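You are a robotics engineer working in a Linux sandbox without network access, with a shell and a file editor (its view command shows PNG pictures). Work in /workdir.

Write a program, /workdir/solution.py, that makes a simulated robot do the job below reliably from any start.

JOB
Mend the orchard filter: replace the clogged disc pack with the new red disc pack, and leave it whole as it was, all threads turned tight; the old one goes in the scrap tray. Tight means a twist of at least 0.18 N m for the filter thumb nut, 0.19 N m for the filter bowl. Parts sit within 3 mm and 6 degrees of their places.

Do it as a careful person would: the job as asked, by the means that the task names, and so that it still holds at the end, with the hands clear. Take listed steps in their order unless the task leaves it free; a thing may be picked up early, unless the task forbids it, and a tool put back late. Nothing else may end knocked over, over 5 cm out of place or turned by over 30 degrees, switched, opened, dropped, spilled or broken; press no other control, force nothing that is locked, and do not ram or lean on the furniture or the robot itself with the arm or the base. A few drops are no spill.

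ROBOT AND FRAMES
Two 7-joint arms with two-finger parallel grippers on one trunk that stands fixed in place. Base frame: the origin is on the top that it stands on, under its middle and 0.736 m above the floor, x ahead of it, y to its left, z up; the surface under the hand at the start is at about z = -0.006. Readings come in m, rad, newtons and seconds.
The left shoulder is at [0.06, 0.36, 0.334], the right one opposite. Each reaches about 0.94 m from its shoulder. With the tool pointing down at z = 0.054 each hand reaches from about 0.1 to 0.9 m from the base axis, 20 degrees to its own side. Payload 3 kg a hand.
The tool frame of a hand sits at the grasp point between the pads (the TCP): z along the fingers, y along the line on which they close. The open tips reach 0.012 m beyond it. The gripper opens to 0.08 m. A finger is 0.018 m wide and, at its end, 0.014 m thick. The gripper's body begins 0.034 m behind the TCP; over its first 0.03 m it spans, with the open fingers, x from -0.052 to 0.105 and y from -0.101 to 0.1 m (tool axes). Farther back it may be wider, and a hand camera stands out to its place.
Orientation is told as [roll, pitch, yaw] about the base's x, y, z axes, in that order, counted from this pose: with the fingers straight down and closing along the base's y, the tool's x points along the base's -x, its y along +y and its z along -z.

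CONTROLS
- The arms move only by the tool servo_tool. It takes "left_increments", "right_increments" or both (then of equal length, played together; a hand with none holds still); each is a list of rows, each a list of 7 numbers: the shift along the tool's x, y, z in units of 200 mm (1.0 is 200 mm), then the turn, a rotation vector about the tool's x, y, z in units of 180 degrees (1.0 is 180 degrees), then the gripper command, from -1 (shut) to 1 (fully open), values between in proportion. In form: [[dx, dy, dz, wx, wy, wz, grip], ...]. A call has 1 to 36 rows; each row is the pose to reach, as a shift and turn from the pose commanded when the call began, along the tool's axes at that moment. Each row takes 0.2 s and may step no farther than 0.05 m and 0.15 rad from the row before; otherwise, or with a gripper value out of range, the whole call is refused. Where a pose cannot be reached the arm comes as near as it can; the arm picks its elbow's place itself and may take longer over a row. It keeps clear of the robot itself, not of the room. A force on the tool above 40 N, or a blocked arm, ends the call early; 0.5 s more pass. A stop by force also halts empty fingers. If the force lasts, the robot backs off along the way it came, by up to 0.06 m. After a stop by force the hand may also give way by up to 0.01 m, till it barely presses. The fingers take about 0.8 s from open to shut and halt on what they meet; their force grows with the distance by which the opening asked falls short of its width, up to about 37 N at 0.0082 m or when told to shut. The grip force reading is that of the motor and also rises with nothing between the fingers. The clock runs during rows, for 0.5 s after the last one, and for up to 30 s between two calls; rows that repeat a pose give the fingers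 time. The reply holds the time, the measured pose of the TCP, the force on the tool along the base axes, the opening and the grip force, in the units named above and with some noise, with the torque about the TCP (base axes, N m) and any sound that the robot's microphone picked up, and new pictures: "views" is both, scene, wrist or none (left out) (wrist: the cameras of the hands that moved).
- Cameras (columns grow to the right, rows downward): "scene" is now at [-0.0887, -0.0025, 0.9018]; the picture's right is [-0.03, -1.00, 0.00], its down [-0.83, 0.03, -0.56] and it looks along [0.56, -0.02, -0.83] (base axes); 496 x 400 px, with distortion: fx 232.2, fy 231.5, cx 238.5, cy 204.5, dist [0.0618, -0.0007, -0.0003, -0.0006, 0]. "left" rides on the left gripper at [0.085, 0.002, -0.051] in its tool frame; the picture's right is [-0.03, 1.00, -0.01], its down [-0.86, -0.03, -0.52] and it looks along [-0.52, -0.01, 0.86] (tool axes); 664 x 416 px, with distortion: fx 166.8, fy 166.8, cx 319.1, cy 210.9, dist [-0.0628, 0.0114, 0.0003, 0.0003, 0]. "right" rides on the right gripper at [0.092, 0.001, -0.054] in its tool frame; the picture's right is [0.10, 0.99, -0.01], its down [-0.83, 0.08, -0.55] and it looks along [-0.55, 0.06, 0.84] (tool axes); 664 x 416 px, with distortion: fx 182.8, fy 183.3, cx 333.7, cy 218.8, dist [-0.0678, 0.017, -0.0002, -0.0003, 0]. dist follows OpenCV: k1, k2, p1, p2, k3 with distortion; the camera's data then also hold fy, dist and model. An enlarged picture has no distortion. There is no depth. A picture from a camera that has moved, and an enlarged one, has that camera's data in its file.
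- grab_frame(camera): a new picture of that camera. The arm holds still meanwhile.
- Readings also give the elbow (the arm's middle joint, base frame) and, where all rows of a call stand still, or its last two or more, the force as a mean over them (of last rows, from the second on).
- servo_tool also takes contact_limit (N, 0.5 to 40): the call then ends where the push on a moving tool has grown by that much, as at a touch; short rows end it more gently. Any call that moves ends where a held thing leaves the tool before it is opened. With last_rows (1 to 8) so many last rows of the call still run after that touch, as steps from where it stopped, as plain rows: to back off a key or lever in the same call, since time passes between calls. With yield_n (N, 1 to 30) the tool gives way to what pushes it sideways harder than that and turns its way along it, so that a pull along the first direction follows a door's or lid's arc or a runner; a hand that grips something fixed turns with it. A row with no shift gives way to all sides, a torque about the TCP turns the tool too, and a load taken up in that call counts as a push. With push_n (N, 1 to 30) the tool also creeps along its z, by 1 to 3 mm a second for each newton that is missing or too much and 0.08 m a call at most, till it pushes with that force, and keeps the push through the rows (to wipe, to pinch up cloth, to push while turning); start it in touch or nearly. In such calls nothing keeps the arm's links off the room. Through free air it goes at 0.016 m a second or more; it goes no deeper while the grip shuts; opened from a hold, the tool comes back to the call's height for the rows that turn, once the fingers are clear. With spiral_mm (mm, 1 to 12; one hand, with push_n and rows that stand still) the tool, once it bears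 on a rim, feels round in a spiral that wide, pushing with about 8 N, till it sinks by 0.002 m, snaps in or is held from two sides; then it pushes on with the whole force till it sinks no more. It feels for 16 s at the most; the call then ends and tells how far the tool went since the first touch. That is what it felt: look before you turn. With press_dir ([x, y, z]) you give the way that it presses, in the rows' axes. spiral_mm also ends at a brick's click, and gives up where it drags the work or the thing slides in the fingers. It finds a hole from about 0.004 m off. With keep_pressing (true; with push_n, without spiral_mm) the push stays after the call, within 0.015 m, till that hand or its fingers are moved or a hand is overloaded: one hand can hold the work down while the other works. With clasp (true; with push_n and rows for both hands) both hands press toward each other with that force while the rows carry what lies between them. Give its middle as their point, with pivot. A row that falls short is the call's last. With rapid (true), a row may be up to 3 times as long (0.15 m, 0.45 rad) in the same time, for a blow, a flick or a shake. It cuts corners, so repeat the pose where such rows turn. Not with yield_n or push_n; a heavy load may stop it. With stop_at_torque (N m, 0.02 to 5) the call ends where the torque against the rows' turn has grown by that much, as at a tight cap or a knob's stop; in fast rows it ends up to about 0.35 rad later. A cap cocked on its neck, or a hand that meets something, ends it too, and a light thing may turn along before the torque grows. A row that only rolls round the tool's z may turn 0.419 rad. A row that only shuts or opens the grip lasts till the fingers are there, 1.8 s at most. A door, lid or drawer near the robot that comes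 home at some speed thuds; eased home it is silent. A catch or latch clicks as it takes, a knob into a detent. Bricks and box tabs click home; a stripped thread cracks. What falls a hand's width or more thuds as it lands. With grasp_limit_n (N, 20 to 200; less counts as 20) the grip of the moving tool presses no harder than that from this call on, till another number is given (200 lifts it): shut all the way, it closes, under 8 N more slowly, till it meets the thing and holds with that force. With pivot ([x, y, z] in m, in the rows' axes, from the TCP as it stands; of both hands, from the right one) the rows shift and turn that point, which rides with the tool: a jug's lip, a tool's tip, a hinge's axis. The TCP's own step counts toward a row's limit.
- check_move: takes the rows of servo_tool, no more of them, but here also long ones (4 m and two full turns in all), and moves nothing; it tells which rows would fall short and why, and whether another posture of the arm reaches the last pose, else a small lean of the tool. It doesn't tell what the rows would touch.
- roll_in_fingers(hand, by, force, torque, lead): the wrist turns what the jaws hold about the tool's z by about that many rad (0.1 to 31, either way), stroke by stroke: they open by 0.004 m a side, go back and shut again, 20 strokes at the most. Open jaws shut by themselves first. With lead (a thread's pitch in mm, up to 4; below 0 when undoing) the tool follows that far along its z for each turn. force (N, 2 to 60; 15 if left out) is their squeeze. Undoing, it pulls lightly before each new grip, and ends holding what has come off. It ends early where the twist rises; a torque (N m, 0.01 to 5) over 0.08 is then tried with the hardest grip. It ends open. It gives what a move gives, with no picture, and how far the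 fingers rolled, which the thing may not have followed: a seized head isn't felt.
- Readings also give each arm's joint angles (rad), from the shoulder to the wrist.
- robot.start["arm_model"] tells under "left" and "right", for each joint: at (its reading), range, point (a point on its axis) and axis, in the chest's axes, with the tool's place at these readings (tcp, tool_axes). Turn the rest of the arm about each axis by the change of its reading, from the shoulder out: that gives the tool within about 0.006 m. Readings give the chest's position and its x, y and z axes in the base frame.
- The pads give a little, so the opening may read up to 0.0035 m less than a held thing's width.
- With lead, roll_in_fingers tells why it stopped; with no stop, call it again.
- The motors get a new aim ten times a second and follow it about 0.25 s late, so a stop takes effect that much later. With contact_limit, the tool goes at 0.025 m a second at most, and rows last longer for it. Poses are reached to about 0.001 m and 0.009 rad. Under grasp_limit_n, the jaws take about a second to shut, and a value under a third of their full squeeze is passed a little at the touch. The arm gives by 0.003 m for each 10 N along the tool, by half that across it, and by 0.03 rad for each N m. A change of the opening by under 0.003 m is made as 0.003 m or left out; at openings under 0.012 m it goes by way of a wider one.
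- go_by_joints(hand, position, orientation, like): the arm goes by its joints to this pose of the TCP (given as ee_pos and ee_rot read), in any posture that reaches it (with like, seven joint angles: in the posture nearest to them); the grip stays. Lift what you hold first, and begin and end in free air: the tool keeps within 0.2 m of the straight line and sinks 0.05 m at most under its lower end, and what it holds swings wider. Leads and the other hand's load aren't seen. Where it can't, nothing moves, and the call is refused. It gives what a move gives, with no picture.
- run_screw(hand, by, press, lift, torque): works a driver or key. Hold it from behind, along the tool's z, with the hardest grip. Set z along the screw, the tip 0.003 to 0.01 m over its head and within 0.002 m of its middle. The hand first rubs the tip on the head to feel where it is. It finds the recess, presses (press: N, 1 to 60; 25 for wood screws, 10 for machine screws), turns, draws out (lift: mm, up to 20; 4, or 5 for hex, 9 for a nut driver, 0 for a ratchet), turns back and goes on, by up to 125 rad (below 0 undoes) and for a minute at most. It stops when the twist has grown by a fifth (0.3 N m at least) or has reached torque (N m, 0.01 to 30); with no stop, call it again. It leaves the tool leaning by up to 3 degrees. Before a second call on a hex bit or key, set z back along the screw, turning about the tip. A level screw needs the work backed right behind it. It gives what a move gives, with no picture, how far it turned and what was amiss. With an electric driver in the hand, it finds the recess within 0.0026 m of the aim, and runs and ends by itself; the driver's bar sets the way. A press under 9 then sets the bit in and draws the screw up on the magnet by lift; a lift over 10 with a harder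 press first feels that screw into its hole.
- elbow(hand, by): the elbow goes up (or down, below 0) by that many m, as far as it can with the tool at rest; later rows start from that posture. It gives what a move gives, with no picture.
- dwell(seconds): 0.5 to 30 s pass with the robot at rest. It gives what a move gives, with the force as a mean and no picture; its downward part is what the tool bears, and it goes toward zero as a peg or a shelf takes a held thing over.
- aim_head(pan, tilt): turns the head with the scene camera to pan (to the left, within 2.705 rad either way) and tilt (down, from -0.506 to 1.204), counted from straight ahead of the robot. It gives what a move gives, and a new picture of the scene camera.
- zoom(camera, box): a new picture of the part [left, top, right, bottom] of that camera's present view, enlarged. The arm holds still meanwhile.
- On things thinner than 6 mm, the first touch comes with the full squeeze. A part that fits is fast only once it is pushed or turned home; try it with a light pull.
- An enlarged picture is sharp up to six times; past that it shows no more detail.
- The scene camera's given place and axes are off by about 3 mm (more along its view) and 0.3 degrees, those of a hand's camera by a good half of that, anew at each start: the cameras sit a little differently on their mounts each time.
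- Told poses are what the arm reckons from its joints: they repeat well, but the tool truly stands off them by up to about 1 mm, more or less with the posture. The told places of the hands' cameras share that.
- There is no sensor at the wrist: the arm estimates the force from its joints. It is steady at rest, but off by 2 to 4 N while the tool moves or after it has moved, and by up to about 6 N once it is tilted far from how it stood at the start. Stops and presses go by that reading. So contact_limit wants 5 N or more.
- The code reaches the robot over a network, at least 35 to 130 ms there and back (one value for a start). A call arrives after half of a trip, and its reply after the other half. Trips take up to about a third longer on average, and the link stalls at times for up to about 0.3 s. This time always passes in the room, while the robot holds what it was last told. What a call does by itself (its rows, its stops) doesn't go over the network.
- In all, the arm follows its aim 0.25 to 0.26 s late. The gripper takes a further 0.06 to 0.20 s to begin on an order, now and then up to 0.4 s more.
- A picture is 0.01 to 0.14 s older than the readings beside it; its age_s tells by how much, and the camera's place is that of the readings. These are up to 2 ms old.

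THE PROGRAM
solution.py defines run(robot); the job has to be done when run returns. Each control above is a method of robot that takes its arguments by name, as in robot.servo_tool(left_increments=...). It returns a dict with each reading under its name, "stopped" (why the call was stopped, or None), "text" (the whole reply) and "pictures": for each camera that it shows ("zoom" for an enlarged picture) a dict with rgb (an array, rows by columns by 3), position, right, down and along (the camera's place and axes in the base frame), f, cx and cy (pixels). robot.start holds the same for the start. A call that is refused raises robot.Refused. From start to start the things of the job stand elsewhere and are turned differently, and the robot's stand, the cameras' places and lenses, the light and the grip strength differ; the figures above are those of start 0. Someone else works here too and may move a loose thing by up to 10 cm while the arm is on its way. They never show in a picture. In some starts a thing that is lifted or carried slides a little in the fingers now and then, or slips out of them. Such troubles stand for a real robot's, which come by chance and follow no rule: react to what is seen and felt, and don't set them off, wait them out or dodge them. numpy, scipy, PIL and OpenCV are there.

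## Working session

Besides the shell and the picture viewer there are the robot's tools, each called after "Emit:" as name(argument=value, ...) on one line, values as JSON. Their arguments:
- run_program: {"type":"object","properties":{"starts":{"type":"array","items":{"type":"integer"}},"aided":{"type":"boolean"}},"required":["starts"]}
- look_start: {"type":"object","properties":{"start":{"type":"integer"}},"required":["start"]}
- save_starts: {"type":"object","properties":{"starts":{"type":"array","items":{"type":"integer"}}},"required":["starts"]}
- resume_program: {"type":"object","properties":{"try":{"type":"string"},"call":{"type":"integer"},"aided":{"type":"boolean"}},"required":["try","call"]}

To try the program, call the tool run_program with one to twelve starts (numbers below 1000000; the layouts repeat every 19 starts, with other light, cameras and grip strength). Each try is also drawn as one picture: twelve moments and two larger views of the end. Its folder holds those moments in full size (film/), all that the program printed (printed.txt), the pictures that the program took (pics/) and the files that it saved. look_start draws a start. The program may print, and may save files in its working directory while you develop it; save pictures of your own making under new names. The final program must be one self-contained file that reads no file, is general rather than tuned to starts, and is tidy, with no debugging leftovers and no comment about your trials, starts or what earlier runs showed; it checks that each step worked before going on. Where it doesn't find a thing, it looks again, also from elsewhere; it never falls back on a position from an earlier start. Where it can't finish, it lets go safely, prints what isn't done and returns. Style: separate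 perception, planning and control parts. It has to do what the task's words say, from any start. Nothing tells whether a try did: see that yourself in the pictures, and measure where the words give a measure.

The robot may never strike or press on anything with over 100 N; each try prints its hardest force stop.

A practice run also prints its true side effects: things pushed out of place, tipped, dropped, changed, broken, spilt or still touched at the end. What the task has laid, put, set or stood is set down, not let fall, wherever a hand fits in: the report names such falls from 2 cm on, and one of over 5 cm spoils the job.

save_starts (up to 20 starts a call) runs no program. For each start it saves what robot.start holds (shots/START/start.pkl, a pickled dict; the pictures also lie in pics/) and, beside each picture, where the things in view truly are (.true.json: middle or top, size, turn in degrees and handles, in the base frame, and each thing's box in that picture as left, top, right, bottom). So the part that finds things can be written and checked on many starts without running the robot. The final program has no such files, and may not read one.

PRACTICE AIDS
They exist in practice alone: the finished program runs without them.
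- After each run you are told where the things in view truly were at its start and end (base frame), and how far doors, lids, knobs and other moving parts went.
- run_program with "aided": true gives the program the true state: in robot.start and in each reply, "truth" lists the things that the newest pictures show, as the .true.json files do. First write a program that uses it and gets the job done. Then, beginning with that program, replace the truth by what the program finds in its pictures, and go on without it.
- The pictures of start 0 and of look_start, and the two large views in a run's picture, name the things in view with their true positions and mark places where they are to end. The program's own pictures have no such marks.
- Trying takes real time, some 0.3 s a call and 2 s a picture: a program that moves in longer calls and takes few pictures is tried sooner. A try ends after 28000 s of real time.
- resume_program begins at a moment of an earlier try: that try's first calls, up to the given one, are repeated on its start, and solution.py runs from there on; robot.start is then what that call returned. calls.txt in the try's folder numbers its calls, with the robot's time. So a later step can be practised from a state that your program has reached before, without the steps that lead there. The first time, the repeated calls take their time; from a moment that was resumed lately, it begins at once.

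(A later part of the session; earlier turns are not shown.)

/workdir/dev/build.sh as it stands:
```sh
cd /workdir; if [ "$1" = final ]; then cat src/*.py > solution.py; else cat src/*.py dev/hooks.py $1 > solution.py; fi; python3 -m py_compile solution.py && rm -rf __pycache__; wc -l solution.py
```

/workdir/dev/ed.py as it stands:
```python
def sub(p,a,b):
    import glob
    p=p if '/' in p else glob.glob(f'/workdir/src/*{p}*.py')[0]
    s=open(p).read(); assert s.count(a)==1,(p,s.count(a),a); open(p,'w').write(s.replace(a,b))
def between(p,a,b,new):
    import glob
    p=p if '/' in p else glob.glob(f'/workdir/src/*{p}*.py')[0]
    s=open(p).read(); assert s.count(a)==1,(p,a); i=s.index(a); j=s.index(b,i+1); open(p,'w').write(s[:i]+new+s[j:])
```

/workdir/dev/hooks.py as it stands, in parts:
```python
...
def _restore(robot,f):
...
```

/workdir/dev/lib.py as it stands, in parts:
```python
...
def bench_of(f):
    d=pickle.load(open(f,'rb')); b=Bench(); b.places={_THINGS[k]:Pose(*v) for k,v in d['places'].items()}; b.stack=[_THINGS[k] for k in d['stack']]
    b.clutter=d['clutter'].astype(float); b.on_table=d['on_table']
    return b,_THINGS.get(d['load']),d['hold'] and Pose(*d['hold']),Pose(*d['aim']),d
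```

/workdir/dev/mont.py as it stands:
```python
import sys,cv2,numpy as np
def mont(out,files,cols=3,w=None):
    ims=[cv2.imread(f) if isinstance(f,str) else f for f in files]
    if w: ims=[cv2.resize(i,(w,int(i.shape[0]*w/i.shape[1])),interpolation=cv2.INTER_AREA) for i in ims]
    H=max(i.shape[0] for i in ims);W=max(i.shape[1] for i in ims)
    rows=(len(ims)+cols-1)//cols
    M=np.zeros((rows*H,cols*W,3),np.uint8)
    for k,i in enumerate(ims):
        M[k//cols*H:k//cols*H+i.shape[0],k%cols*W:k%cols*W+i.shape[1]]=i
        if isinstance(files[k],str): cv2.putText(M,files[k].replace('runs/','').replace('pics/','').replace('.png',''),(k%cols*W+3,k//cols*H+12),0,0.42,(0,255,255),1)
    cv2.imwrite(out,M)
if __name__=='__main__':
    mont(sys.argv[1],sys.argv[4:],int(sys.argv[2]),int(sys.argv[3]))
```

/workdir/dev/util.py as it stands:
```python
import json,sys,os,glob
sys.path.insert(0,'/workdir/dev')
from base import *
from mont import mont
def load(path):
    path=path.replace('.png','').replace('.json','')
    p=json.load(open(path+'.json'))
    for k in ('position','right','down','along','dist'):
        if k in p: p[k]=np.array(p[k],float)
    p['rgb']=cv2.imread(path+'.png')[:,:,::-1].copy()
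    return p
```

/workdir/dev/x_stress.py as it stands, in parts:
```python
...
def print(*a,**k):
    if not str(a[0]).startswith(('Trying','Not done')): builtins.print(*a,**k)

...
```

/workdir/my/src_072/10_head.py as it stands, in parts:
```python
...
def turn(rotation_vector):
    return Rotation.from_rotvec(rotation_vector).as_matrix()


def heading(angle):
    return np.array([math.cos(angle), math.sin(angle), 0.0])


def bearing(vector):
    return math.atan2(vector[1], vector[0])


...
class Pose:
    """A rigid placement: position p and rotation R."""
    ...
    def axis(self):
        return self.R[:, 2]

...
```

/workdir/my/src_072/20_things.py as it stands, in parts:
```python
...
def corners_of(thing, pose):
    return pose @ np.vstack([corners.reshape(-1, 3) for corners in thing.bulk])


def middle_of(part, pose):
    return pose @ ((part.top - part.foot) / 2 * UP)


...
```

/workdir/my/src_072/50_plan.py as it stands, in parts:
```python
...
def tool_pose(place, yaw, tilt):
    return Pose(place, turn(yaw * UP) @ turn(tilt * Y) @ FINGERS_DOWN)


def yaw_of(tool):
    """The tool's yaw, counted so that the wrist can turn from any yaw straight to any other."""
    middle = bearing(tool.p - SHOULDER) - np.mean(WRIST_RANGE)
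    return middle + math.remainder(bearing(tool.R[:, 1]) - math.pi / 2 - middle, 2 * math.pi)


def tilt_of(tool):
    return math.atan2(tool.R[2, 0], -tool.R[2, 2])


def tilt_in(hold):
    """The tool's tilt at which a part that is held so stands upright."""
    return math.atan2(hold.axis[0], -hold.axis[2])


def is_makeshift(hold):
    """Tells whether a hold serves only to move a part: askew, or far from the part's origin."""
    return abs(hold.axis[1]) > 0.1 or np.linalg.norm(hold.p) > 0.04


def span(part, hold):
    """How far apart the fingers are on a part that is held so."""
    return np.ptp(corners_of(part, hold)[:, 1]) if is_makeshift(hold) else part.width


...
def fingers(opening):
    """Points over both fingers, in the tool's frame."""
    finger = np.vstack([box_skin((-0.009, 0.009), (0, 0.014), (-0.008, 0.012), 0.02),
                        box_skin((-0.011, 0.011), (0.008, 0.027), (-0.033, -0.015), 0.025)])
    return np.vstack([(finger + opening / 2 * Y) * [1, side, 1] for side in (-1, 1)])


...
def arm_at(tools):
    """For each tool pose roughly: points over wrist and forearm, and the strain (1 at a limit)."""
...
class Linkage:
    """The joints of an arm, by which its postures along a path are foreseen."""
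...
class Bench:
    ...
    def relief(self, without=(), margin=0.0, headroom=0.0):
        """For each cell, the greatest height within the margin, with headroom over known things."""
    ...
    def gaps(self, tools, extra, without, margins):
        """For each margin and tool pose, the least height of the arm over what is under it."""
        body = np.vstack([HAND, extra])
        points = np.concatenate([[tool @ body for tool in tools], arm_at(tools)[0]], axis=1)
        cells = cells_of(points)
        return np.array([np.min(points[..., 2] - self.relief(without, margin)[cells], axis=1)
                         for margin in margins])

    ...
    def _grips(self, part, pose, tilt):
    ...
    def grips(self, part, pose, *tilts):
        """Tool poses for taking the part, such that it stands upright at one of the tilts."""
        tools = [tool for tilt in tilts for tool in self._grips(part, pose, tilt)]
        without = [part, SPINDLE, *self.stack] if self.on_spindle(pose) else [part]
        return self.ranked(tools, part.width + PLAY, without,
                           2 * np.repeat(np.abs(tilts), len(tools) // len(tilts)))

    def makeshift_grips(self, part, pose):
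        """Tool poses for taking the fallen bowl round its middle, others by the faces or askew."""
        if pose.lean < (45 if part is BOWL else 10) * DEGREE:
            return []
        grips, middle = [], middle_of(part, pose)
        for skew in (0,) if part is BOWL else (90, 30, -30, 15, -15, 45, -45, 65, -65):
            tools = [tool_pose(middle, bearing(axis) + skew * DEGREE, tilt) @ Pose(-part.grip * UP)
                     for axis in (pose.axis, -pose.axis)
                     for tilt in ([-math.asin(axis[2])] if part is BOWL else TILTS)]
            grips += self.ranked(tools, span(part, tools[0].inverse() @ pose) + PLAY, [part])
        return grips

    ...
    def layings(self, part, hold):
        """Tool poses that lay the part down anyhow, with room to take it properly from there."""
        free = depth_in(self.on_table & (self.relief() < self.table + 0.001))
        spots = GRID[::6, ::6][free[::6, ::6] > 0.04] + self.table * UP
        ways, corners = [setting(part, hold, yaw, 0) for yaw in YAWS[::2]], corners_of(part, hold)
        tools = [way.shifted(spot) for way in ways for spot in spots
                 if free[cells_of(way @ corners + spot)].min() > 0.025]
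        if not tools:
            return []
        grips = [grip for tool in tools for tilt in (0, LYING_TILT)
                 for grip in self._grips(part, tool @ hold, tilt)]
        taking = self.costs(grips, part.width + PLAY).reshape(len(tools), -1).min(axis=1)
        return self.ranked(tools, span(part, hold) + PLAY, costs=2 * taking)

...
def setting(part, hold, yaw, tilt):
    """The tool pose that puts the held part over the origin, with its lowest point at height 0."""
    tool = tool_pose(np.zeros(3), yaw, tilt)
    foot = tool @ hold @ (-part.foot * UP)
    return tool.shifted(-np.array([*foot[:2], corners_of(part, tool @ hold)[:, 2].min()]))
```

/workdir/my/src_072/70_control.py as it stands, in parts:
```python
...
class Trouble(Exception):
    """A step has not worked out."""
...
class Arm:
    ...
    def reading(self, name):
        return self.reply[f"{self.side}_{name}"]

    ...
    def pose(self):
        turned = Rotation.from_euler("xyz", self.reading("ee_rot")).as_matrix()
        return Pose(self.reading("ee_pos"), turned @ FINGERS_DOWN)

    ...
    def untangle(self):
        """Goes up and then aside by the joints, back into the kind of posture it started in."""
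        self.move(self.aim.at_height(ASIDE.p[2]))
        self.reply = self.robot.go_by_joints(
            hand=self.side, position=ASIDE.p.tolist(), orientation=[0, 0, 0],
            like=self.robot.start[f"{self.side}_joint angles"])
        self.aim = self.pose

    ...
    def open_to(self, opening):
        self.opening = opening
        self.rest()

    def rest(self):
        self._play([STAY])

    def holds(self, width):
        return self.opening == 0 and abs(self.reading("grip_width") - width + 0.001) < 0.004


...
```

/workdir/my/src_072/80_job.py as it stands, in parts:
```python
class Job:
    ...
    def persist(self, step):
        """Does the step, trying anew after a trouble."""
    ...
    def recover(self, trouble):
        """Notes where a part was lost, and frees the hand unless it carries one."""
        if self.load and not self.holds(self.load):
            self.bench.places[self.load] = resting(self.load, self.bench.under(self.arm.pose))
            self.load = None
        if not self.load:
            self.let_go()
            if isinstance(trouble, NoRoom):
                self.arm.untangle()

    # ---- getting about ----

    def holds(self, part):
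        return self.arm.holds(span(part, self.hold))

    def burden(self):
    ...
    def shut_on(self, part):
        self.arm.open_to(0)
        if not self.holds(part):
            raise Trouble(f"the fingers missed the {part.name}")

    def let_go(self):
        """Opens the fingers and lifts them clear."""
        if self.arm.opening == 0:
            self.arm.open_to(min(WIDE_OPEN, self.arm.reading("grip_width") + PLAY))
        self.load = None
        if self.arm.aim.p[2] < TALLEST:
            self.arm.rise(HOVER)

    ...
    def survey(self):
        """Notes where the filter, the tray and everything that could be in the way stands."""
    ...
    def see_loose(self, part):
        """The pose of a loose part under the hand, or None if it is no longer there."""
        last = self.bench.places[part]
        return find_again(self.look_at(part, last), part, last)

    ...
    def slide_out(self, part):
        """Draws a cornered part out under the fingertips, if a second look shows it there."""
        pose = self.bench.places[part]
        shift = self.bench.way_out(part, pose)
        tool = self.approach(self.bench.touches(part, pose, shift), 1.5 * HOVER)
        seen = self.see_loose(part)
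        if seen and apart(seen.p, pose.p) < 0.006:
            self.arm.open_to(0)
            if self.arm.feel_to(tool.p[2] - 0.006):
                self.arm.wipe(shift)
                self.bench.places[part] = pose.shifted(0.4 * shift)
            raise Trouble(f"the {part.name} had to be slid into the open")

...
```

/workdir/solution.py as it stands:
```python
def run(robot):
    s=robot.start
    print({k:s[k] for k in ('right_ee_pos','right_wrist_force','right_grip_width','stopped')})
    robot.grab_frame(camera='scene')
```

View /workdir/my/m.png

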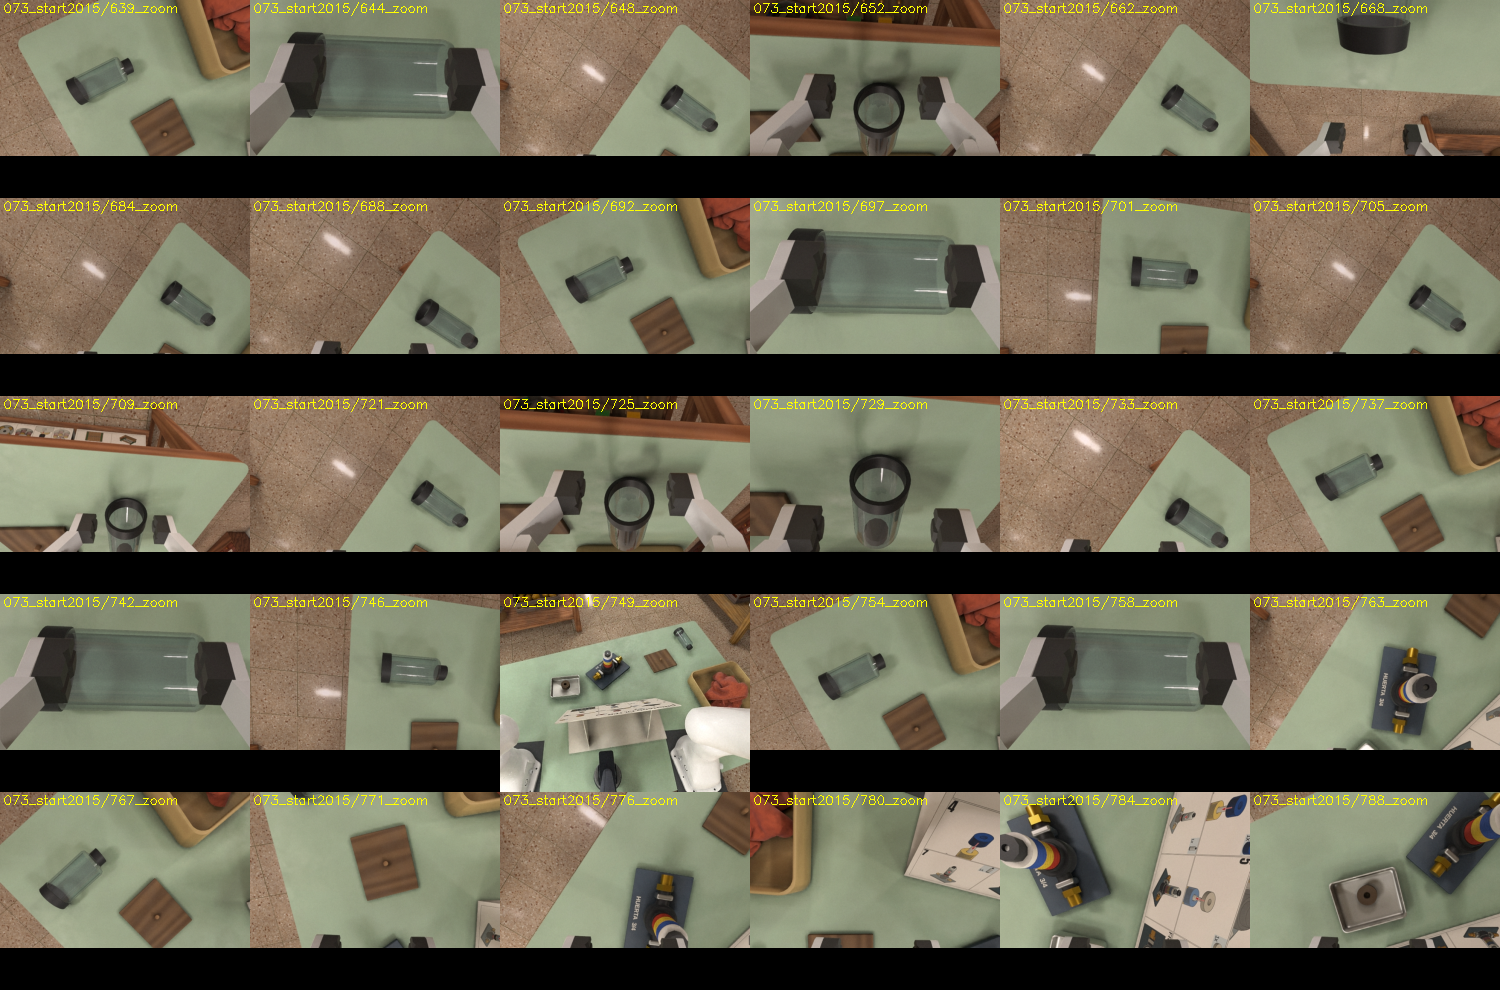

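Emit:
resume_program(try="073_start2020", call=73, aided=true)

```text
start 2020: the program ran to its end; ended at 134 s after 1 calls; force stops 0; side effects: filter bowl is still touched; picture: runs/079_start2020/film.png
truly, at the start (base frame, m): filter head middle [0.401, -0.093, 0.071], turned 106.0 degrees; red disc pack middle [0.557, -0.252, 0.004], turned 118.0 degrees; yellow disc pack middle [0.401, -0.093, 0.094], turned 106.0 degrees; blue disc pack middle [0.401, -0.093, 0.116], turned 106.0 degrees; filter collar middle [0.401, -0.093, 0.132], turned 106.0 degrees; filter thumb nut middle [0.401, -0.093, 0.146], turned 104.0 degrees; filter bowl middle [0.401, -0.093, 0.119], turned 106.0 degrees; clogged disc pack middle [0.401, -0.093, 0.072], turned 106.0 degrees; filter scrap top [0.395, 0.149, -0.003], turned 103.0 degrees; filter spares board middle [0.508, -0.336, 0.002], turned 122.0 degrees; orchard filter leaflet middle [0.202, -0.079, 0.126], turned 103.0 degrees
truly, at the end (base frame, m): filter head middle [0.416, -0.085, 0.071], turned 126.0 degrees; red disc pack middle [0.557, -0.252, 0.004], turned 118.0 degrees; yellow disc pack middle [0.416, -0.085, 0.094], turned 126.0 degrees; blue disc pack middle [0.416, -0.086, 0.116], turned 127.0 degrees; filter collar middle [0.416, -0.086, 0.132], turned 127.0 degrees; filter thumb nut middle [0.416, -0.085, 0.146], turned 124.0 degrees; filter bowl middle [0.415, -0.084, 0.128], turned -170.0 degrees; clogged disc pack middle [0.416, -0.086, 0.072], turned 126.0 degrees; filter scrap top [0.395, 0.149, -0.003], turned 103.0 degrees; orchard filter leaflet middle [0.202, -0.079, 0.126], turned 103.0 degrees; scrap tray middle [0.395, 0.149, 0.008], turned 103.0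 degrees; filter spares board middle [0.508, -0.336, 0.002], turned 122.0 degrees
{'right_ee_pos': [0.4043, -0.0962, 0.1973], 'right_wrist_force': [8.4, -7.8, -5.2], 'right_grip_width': 0.0272, 'stopped': None}
```

```bash
cd /workdir && grep -n "waist" my/src_053/*.py | cut -c1-170; ls runs/074_start2015/b* | tail -3; cat > dev/t65.py <<'E'
exec(open('/workdir/dev/lib.py').read())
f=sorted(glob.glob('runs/074_start2015/b*.pkl'))[-2]
b,load,hold,aim,d=bench_of(f); print(b.places[BOWL].p)
st=pickle.load(open('shots/0/start.pkl','rb')); L=Linkage(st['arm_model']['right'],st['chest position'])
for az in (165,193,220):
    ax=heading(az*DEGREE); pose=Pose(np.array([0.654,-0.484,0.028])+0.06*ax,turn(az*DEGREE*UP)@turn(math.pi/2*Y)); b.places[BOWL]=pose
    g=b.grips(BOWL,pose,*TILTS); print(az,[(round(yaw_of(t)/DEGREE),round(tilt_of(t)/DEGREE)) for t in g])
    ts=[t for tl in (86,78,70,62) for t in b._grips(BOWL,pose,tl*DEGREE) if abs(tilt_of(t))<1]
    print(b.gaps(ts,fingers(0.048),[BOWL],MARGINS[:1]),arm_at(ts)[1])
im=cv2.applyColorMap(np.clip(b.relief()/0.28*255,0,255).astype(np.uint8),cv2.COLORMAP_JET)[::-1,::-1]
cv2.imwrite('my/m.png',cv2.resize(im,None,fx=3,fy=3,interpolation=0))
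E
python3 dev/t65.py
```

```text
my/src_053/20_things.py:27:    waist: float            # its width in a makeshift hold, which serves only to move it
my/src_053/20_things.py:76:            BLACK, width=0.032, sides=12, foot=0.130, top=0.009, waist=0.0565, grip=0.006,
my/src_053/50_plan.py:61:    return part.waist if is_makeshift(hold) else part.width
my/src_053/50_plan.py:295:        return self.ranked(tools, part.waist + PLAY, [part]) if pose.lean > 80 * DEGREE else []
my/src_053/50_plan.py:355:        return self.ranked(tools, part.waist + PLAY, costs=2 * taking)
my/src_053/80_job.py:366:            self.arm.open_to(part.waist + PLAY)
runs/074_start2015/b369.pkl
runs/074_start2015/b450.pkl
runs/074_start2015/b469.pkl
[ 0.661  -0.4994  0.129 ]
165 []
[[-0.1022 -0.1365 -0.1544 -0.1713]] [0.6806 0.8547 1.027  1.1938]
193 []
[[-0.2192 -0.2364 -0.254  -0.2717]] [0.6626 0.8071 0.9316 1.0132]
220 []
[[-0.1029 -0.1885 -0.231  -0.25  ]] [0.6091 0.6778 0.7128 0.7078]
```

View /workdir/my/m.png

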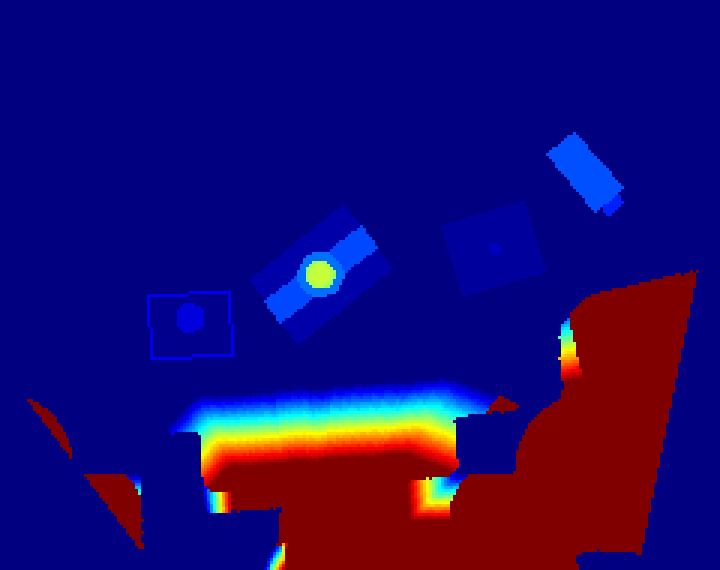

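```bash
cd /workdir && cat > /tmp/e7.py <<'E'
exec(open('/workdir/dev/ed.py').read())
sub('control','''    def holds(self, width):
        return self.opening == 0 and abs(self.reading("grip_width") - width + 0.001) < 0.004
''','''    def is_empty(self):
        return self.opening > 0 or self.reading("grip_width") < 0.006

    def holds(self, width):
        return not self.is_empty() and abs(self.reading("grip_width") - width + 0.001) < 0.004
''')
sub('job','''        return self.arm.holds(span(part, self.hold))
''','''        return not self.arm.is_empty() if is_makeshift(self.hold) else self.arm.holds(part.width)
''')
sub('job','''        if not self.holds(part):
            raise Trouble(f"the {part.name} is no longer in the fingers")
        if hold is None:
''','''        if self.arm.is_empty():
            raise Trouble(f"the {part.name} is no longer in the fingers")
        if hold is None or not self.holds(part):
''')
sub('job','''        """Notes where a part was lost, and frees the hand unless it carries one."""
''','''        """Notes where a part was lost, and frees the hand unless it carries one."""
        self.arm.rest()
''')
sub('job','''                self.arm.untangle()
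''','''                self.arm.untangle()
                self.survey()
''')
sub('job','''        seen = self.see_loose(part)
        if seen and''','''        self.arm.open_to(0 if part is BOWL else self.arm.opening)   # so that they hide the least
        seen = self.see_loose(part)
        if seen and''')
sub('job','''# so that they hide the least''','''# so as to hide the least''')
E
python3 /tmp/e7.py; awk 'length>100' src/*.py; cat > dev/x_adopt.py <<'E'

def run(robot):
    f=open('/workdir/dev/resume.txt').read().split()
    j=_restore(robot,f[0]); j.arm.aim=tool_pose(j.arm.pose.p,yaw_of(j.arm.pose),tilt_of(j.arm.pose))
    try:
        if f[1]=='held': j.persist(partial(j.remove,BOWL)); j.persist(partial(j.remove,NUT)); j.persist(partial(j.install,NUT))
        else: j.load=None; j.arm.opening=0.048; j.let_go(); j.bench.places.pop(BOWL,None)
        j.persist(partial(j.install,BOWL)); print('fitted')
    except Exception: print(traceback.format_exc()[-200:])
    j.persist(j.finish)
E
sh dev/build.sh dev/x_adopt.py; echo "/workdir/runs/074_start2015/b450.pkl lost" > dev/resume.txt; ls runs/074_start2020/b* | head -2; awk '$1>=498 && $1<=560 {printf "%s %s %s; ",$1,$2,substr($4,1,2)}' runs/073_start2015/calls.txt
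```

```text
1961 solution.py
runs/074_start2020/b054.pkl
runs/074_start2020/b109.pkl
498 831.2 zo; 499 843.1 ch; 500 845.0 se; 501 845.8 se; 502 845.9 zo; 503 857.0 ch; 504 859.5 se; 505 860.3 se; 506 860.4 zo; 507 873.3 ch; 508 875.5 se; 509 876.4 se; 510 876.5 zo; 511 878.0 se; 512 882.6 se; 513 885.7 se; 514 887.1 se; 515 888.3 se; 516 889.6 se; 517 889.8 ch; 518 892.0 se; 519 892.8 se; 520 893.0 zo; 521 905.4 ch; 522 907.7 se; 523 908.5 se; 524 908.6 zo; 525 910.0 se; 526 914.5 se; 527 917.6 se; 528 919.0 se; 529 920.2 se; 530 921.5 se; 531 921.7 ch; 532 923.8 se; 533 924.6 se; 534 924.7 zo; 535 936.9 ch; 536 938.7 se; 537 939.5 se; 538 939.7 zo; 539 949.3 ch; 540 951.2 se; 541 952.0 se; 542 952.2 zo; 543 965.2 ch; 544 967.9 se; 545 968.7 se; 546 968.8 zo; 547 970.2 se; 548 974.8 se; 549 977.8 se; 550 979.0 se; 551 980.3 se; 552 981.5 se; 553 981.7 ch; 554 983.9 se; 555 984.8 se; 556 984.9 zo; 557 999.0 ch; 558 1001.3 se; 559 1002.1 se; 560 1002.2 zo; 
```

Emit:
resume_program(try="073_start2015", call=534, aided=true)

```text
start 2015: the program ran to its end; ended at 1426 s after 216 calls; force stops 0; side effects: none; picture: runs/080_start2015/film.png
truly, at the start (base frame, m): filter head middle [0.49, -0.037, 0.078], turned 129.0 degrees; red disc pack middle [0.525, -0.292, 0.018], turned 100.0 degrees; yellow disc pack middle [0.49, -0.037, 0.1], turned 129.0 degrees; blue disc pack middle [0.49, -0.037, 0.122], turned 129.0 degrees; filter collar middle [0.49, -0.037, 0.138], turned 129.0 degrees; filter thumb nut middle [0.49, -0.037, 0.153], turned -101.0 degrees; filter bowl middle [0.49, -0.037, 0.127], turned -21.0 degrees; clogged disc pack middle [0.49, -0.037, 0.078], turned 129.0 degrees; filter scrap top [0.405, 0.178, 0.003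], turned 92.0 degrees; scrap tray middle [0.405, 0.178, 0.014], turned 92.0 degrees; filter spares board middle [0.536, -0.327, 0.008], turned 107.0 degrees
truly, at the end (base frame, m): filter head middle [0.49, -0.037, 0.078], turned 129.0 degrees; red disc pack middle [0.49, -0.037, 0.078], turned -114.0 degrees; yellow disc pack middle [0.49, -0.037, 0.1], turned 143.0 degrees; blue disc pack middle [0.49, -0.037, 0.122], turned 23.0 degrees; filter collar middle [0.49, -0.037, 0.138], turned -75.0 degrees; filter thumb nut middle [0.49, -0.037, 0.151], turned 156.0 degrees; filter bowl middle [0.649, -0.396, 0.028], turned -74.0 degrees; clogged disc pack middle [0.417, 0.179, 0.014], turned 9.0 degrees; filter scrap top [0.405, 0.178, 0.003], turned 92.0 degrees; orange t-shirt middle [0.308, -0.594, 0.037], its own corners (two of the hem, then the upper outer ends) [[0.373, -0.578, 0.007], [0.319, -0.594, 0.007], [0.255, -0.509, 0.006], [0.378, -0.657, 0.006]], the middle of its top edge [0.205, -0.606, 0.007], 21% lying open; small wash basket middle [0.302, -0.586, 0.032], turned 103.0 degrees
Trying again, since the bowl had to be slid into the open.
Trying again, since the bowl had to be slid into the open.
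Trying again, since the bowl had to be slid into the open.
Trying again, since the bowl had to be slid into the open.
Trying again, since the bowl had to be slid into the open.
Trying again, since the bowl had to be slid into the open.
Trying again, since the bowl had to be slid into the open.
Trying again, since the bowl had to be slid into the open.
Trying again, since the bowl had to be slid into the open.
Trying again, since the bowl had to be slid into the open.
Trying again, since the bowl had to be slid into the open.
rt)
    ~~~~~~~~~~~~~~^^^^^^
  File "solution.py", line 1687, in slide_out
    raise Trouble(f"the {part.name} had to be slid into the open")
<run_path>.Trouble: the bowl had to be slid into the open
```

```bash
cd /workdir && grep -v "PRED" runs/080_start2015/dev.log | cut -c1-170 | tail -16; ls runs/080_start2015/b* | tail -4; cat > dev/t65.py <<'E'
exec(open('/workdir/dev/lib.py').read())
fs=sorted(glob.glob('runs/080_start2015/b*.pkl'))
for f in (fs[1],fs[-2]):
    b,load,hold,aim,d=bench_of(f); pose=b.places[BOWL]; print(f,pose.p,bearing(pose.axis)/DEGREE)
    ts=[t for tl in (86,78,70,62) for t in b._grips(BOWL,pose,tl*DEGREE) if abs(tilt_of(t))<1]
    print(b.gaps(ts,fingers(0.048),[BOWL],MARGINS[:1]),arm_at(ts)[1])
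    m=middle_of(BOWL,pose)
    for ax in (pose.axis,-pose.axis):
        ts=[tool_pose(m,bearing(ax),t*DEGREE)@Pose(-0.006*UP) for t in (-20,-10,0,10,20)]
        print(round(bearing(ax)/DEGREE),b.gaps(ts,fingers(0.076),[BOWL],MARGINS[:1]),arm_at(ts)[1])
E
python3 dev/t65.py
```

```text
[186 1355] TROUBLE the arm has no room to get there
[188 1370]    at [ 645. -413.   68.] yaw 105 tilt 60 gaps [ 27.   8.  -1. -16.] q [ 0.2  0.5 -0.1  2.1 -1.3  1.1 -0.7]
[191 1372]    find_again bowl [0.83] off [-0.1 -0.2  1.9] lean 89.4 ERR [-0.6  0.5 -0.1] lean 89.4/91 0.1s
[193 1378]     servo_tool stopped in row 20 (right hand): TOUCH z 69.4 F [ 0.1 -2.6 -3.4] Tz -0.12 w 0.0
[194 1381] TROUBLE the bowl had to be slid into the open
[197 1384] install bowl
[197 1384] pick_up bowl
[200 1388]    at [ 612. -372.  226.] yaw 75 tilt 30 gaps [186. 186. 186. 186.] q [ 0.2  0.4  0.1  1.9 -0.5  1.3 -0.8]
[202 1389]    find_loose bowl [0.17, 0.88] off [-12.5  -7.3  28.7] lean 88.7 ERR [-0.1  0.1 -1.5] lean 88.7/91 12.4s
[202 1389] TROUBLE the arm has no room to get there
[204 1405]    at [ 642. -402.   68.] yaw 105 tilt 60 gaps [ 27.   8.  -1. -16.] q [ 0.2  0.5 -0.1  2.1 -1.3  1.1 -0.7]
[207 1407]    find_again bowl [0.84] off [-0.4  0.3  2. ] lean 89.5 ERR [-0.5  0.1 -0.3] lean 89.5/91 0.1s
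[209 1413]     servo_tool stopped in row 20 (right hand): TOUCH z 69.1 F [-1.3 -2.3 -3.4] Tz 0.04 w 0.0
[210 1416] TROUBLE the bowl had to be slid into the open
[213 1419] finish
[216 1426]    at [ 400. -600.  420.] yaw 0 tilt 0 gaps [168. 168. 168. 168.] q [-0.2 -0.5 -0.4  2.3 -0.2  1.3 -0.5]
runs/080_start2015/b194.pkl
runs/080_start2015/b197.pkl
runs/080_start2015/b202.pkl
runs/080_start2015/b210.pkl
runs/080_start2015/b026.pkl [ 0.5722 -0.5322  0.0252] -159.62318391880285
[[-0.2241 -0.2414 -0.259  -0.2766]] [0.6836 0.7978 0.8791 0.9089]
-160 [[ 0.0176 -0.0045 -0.0456 -0.113  -0.1562]] [1.1256 1.152  1.1928 1.2549 1.1468]
20 [[-0.1562 -0.113  -0.0456 -0.0045  0.0176]] [0.8433 0.7066 0.5389 0.3592 0.4372]
runs/080_start2015/b202.pkl [ 0.5863 -0.4274  0.0252] -162.16836051649236
[[-0.1095 -0.1945 -0.237  -0.2561]] [0.7174 0.864  0.9876 1.0594]
-162 [[ 0.0179  0.0191 -0.0067 -0.067  -0.1318]] [1.0613 1.0779 1.1045 1.1504 1.2387]
18 [[-0.1318 -0.067  -0.0067  0.0191  0.0179]] [0.9175 0.7376 0.5413 0.3425 0.4576]
```

```bash
cd /workdir && cat > /tmp/e8.py <<'E'
exec(open('/workdir/dev/ed.py').read())
sub('plan','''        grips, middle = [], middle_of(part, pose)
''','''        grips, middle, leans = [], middle_of(part, pose), np.arange(-15, 16, 5) * DEGREE
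''')
sub('plan','''([-math.asin(axis[2])] if part is BOWL else TILTS)]''','''(leans - math.asin(axis[2]) if part is BOWL else TILTS)]''')
sub('plan','''        ways, corners = [setting(part, hold, yaw, 0) for yaw in YAWS[::2]], corners_of(part, hold)
''','''        level = math.remainder(tilt_in(hold), math.pi / 2) if part is BOWL else 0
        ways = [setting(part, hold, yaw, level) for yaw in YAWS[::2]]
        corners = corners_of(part, hold)
''')
E
python3 /tmp/e8.py; awk 'length>100' src/*.py; sh dev/build.sh dev/x_adopt.py; cat dev/resume.txt
```

```text
1963 solution.py
/workdir/runs/074_start2015/b450.pkl lost
```

Emit:
resume_program(try="073_start2015", call=534, aided=true)

```text
start 2015: the program ran to its end; ended at 1227 s after 157 calls; force stops 0; side effects: none; picture: runs/081_start2015/film.png
truly, at the start (base frame, m): filter head middle [0.49, -0.037, 0.078], turned 129.0 degrees; red disc pack middle [0.525, -0.292, 0.018], turned 100.0 degrees; yellow disc pack middle [0.49, -0.037, 0.1], turned 129.0 degrees; blue disc pack middle [0.49, -0.037, 0.122], turned 129.0 degrees; filter collar middle [0.49, -0.037, 0.138], turned 129.0 degrees; filter thumb nut middle [0.49, -0.037, 0.153], turned -101.0 degrees; filter bowl middle [0.49, -0.037, 0.127], turned -21.0 degrees; clogged disc pack middle [0.49, -0.037, 0.078], turned 129.0 degrees; filter scrap top [0.405, 0.178, 0.003], turned 92.0 degrees; scrap tray middle [0.405, 0.178, 0.014], turned 92.0 degrees; filter spares board middle [0.536, -0.327, 0.008], turned 107.0 degrees
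truly, at the end (base frame, m): filter head middle [0.49, -0.037, 0.078], turned 129.0 degrees; red disc pack middle [0.49, -0.037, 0.078], turned -114.0 degrees; yellow disc pack middle [0.49, -0.037, 0.1], turned 143.0 degrees; blue disc pack middle [0.49, -0.037, 0.122], turned 23.0 degrees; filter collar middle [0.49, -0.037, 0.138], turned -75.0 degrees; filter thumb nut middle [0.49, -0.037, 0.151], turned 156.0 degrees; filter bowl middle [0.49, -0.037, 0.125], turned -91.0 degrees; clogged disc pack middle [0.417, 0.179, 0.014], turned 9.0 degrees; filter scrap top [0.405, 0.178, 0.003], turned 92.0 degrees; orange t-shirt middle [0.308, -0.594, 0.037], its own corners (two of the hem, then the upper outer ends) [[0.373, -0.578, 0.007], [0.319, -0.594, 0.007], [0.255, -0.509, 0.006], [0.378, -0.657, 0.006]], the middle of its top edge [0.205, -0.606, 0.007], 21% lying open; small wash basket middle [0.302, -0.586, 0.032], turned 103.0 degrees
Trying again, since the bowl did not sit well in the fingers.
fitted
```

```bash
cd /workdir && echo "/workdir/runs/074_start2020/b054.pkl held" > dev/resume.txt && rm -rf my/src_081 && cp -r src my/src_081 && tail -8 solution.py
```

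```text
    f=open('/workdir/dev/resume.txt').read().split()
    j=_restore(robot,f[0]); j.arm.aim=tool_pose(j.arm.pose.p,yaw_of(j.arm.pose),tilt_of(j.arm.pose))
    try:
        if f[1]=='held': j.persist(partial(j.remove,BOWL)); j.persist(partial(j.remove,NUT)); j.persist(partial(j.install,NUT))
        else: j.load=None; j.arm.opening=0.048; j.let_go(); j.bench.places.pop(BOWL,None)
        j.persist(partial(j.install,BOWL)); print('fitted')
    except Exception: print(traceback.format_exc()[-200:])
    j.persist(j.finish)
```

Emit:
resume_program(try="073_start2020", call=75, aided=true)

```text
start 2020: the program ran to its end; ended at 741 s after 385 calls; force stops 0; side effects: none; picture: runs/082_start2020/film.png
truly, at the start (base frame, m): filter head middle [0.401, -0.093, 0.071], turned 106.0 degrees; red disc pack middle [0.557, -0.252, 0.004], turned 118.0 degrees; yellow disc pack middle [0.401, -0.093, 0.094], turned 106.0 degrees; blue disc pack middle [0.401, -0.093, 0.116], turned 106.0 degrees; filter collar middle [0.401, -0.093, 0.132], turned 106.0 degrees; filter thumb nut middle [0.401, -0.093, 0.146], turned 104.0 degrees; filter bowl middle [0.401, -0.093, 0.119], turned 106.0 degrees; clogged disc pack middle [0.401, -0.093, 0.072], turned 106.0 degrees; filter scrap top [0.395, 0.149, -0.003], turned 103.0 degrees; filter spares board middle [0.508, -0.336, 0.002], turned 122.0 degrees; orchard filter leaflet middle [0.202, -0.079, 0.126], turned 103.0 degrees
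truly, at the end (base frame, m): filter head middle [0.416, -0.086, 0.071], turned 126.0 degrees; red disc pack middle [0.557, -0.252, 0.004], turned 118.0 degrees; yellow disc pack middle [0.416, -0.085, 0.094], turned 126.0 degrees; blue disc pack middle [0.415, -0.085, 0.116], turned 127.0 degrees; filter collar middle [0.415, -0.085, 0.132], turned 126.0 degrees; filter thumb nut middle [0.416, -0.086, 0.145], turned 137.0 degrees; filter bowl middle [0.416, -0.086, 0.119], turned -141.0 degrees; clogged disc pack middle [0.416, -0.086, 0.072], turned 126.0 degrees; filter scrap top [0.395, 0.149, -0.003], turned 103.0 degrees; orange t-shirt middle [0.286, -0.603, 0.031], its own corners (two of the hem, then the upper outer ends) [[0.351, -0.588, 0.001], [0.297, -0.603, 0.001], [0.234, -0.517, 0.0], [0.355, -0.667, 0.0]], the middle of its top edge [0.182, -0.613, 0.001], 21% lying open; small wash basket middle [0.28, -0.594, 0.026], turned 102.0 degrees
Trying again, since the bowl did not sit well in the fingers.
Trying again, since the thumb nut is not to be seen on the filter.
Trying again, since a part slipped out of the fingers.
Trying again, since the thumb nut had to be slid into the open.
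fitted
Trying again, since the arm was held up.
```

```bash
cd /workdir && awk 'length>100' src/*.py | head; sh dev/build.sh final && cp solution.py my/final_083.py && wc -l solution.py && python3 -m pyflakes solution.py 2>&1 | head; python3 -c "import ast;ast.parse(open('solution.py').read())"; grep -n "open(\|pickle\|truth\|dev\.\|print(" solution.py
```

```text
1834 solution.py
1834 solution.py
python3.13: No module named pyflakes
1351:                print(f"Trying again, since {trouble}.")
1825:            print(f"Could not {what}, since {trouble}.")
1827:                print(f"Not done: {shortcoming}.")
1830:        print("The filter is mended, and the clogged pack is in the tray.")
1834:        print(f"The hand is not clear, since {trouble}.")
```

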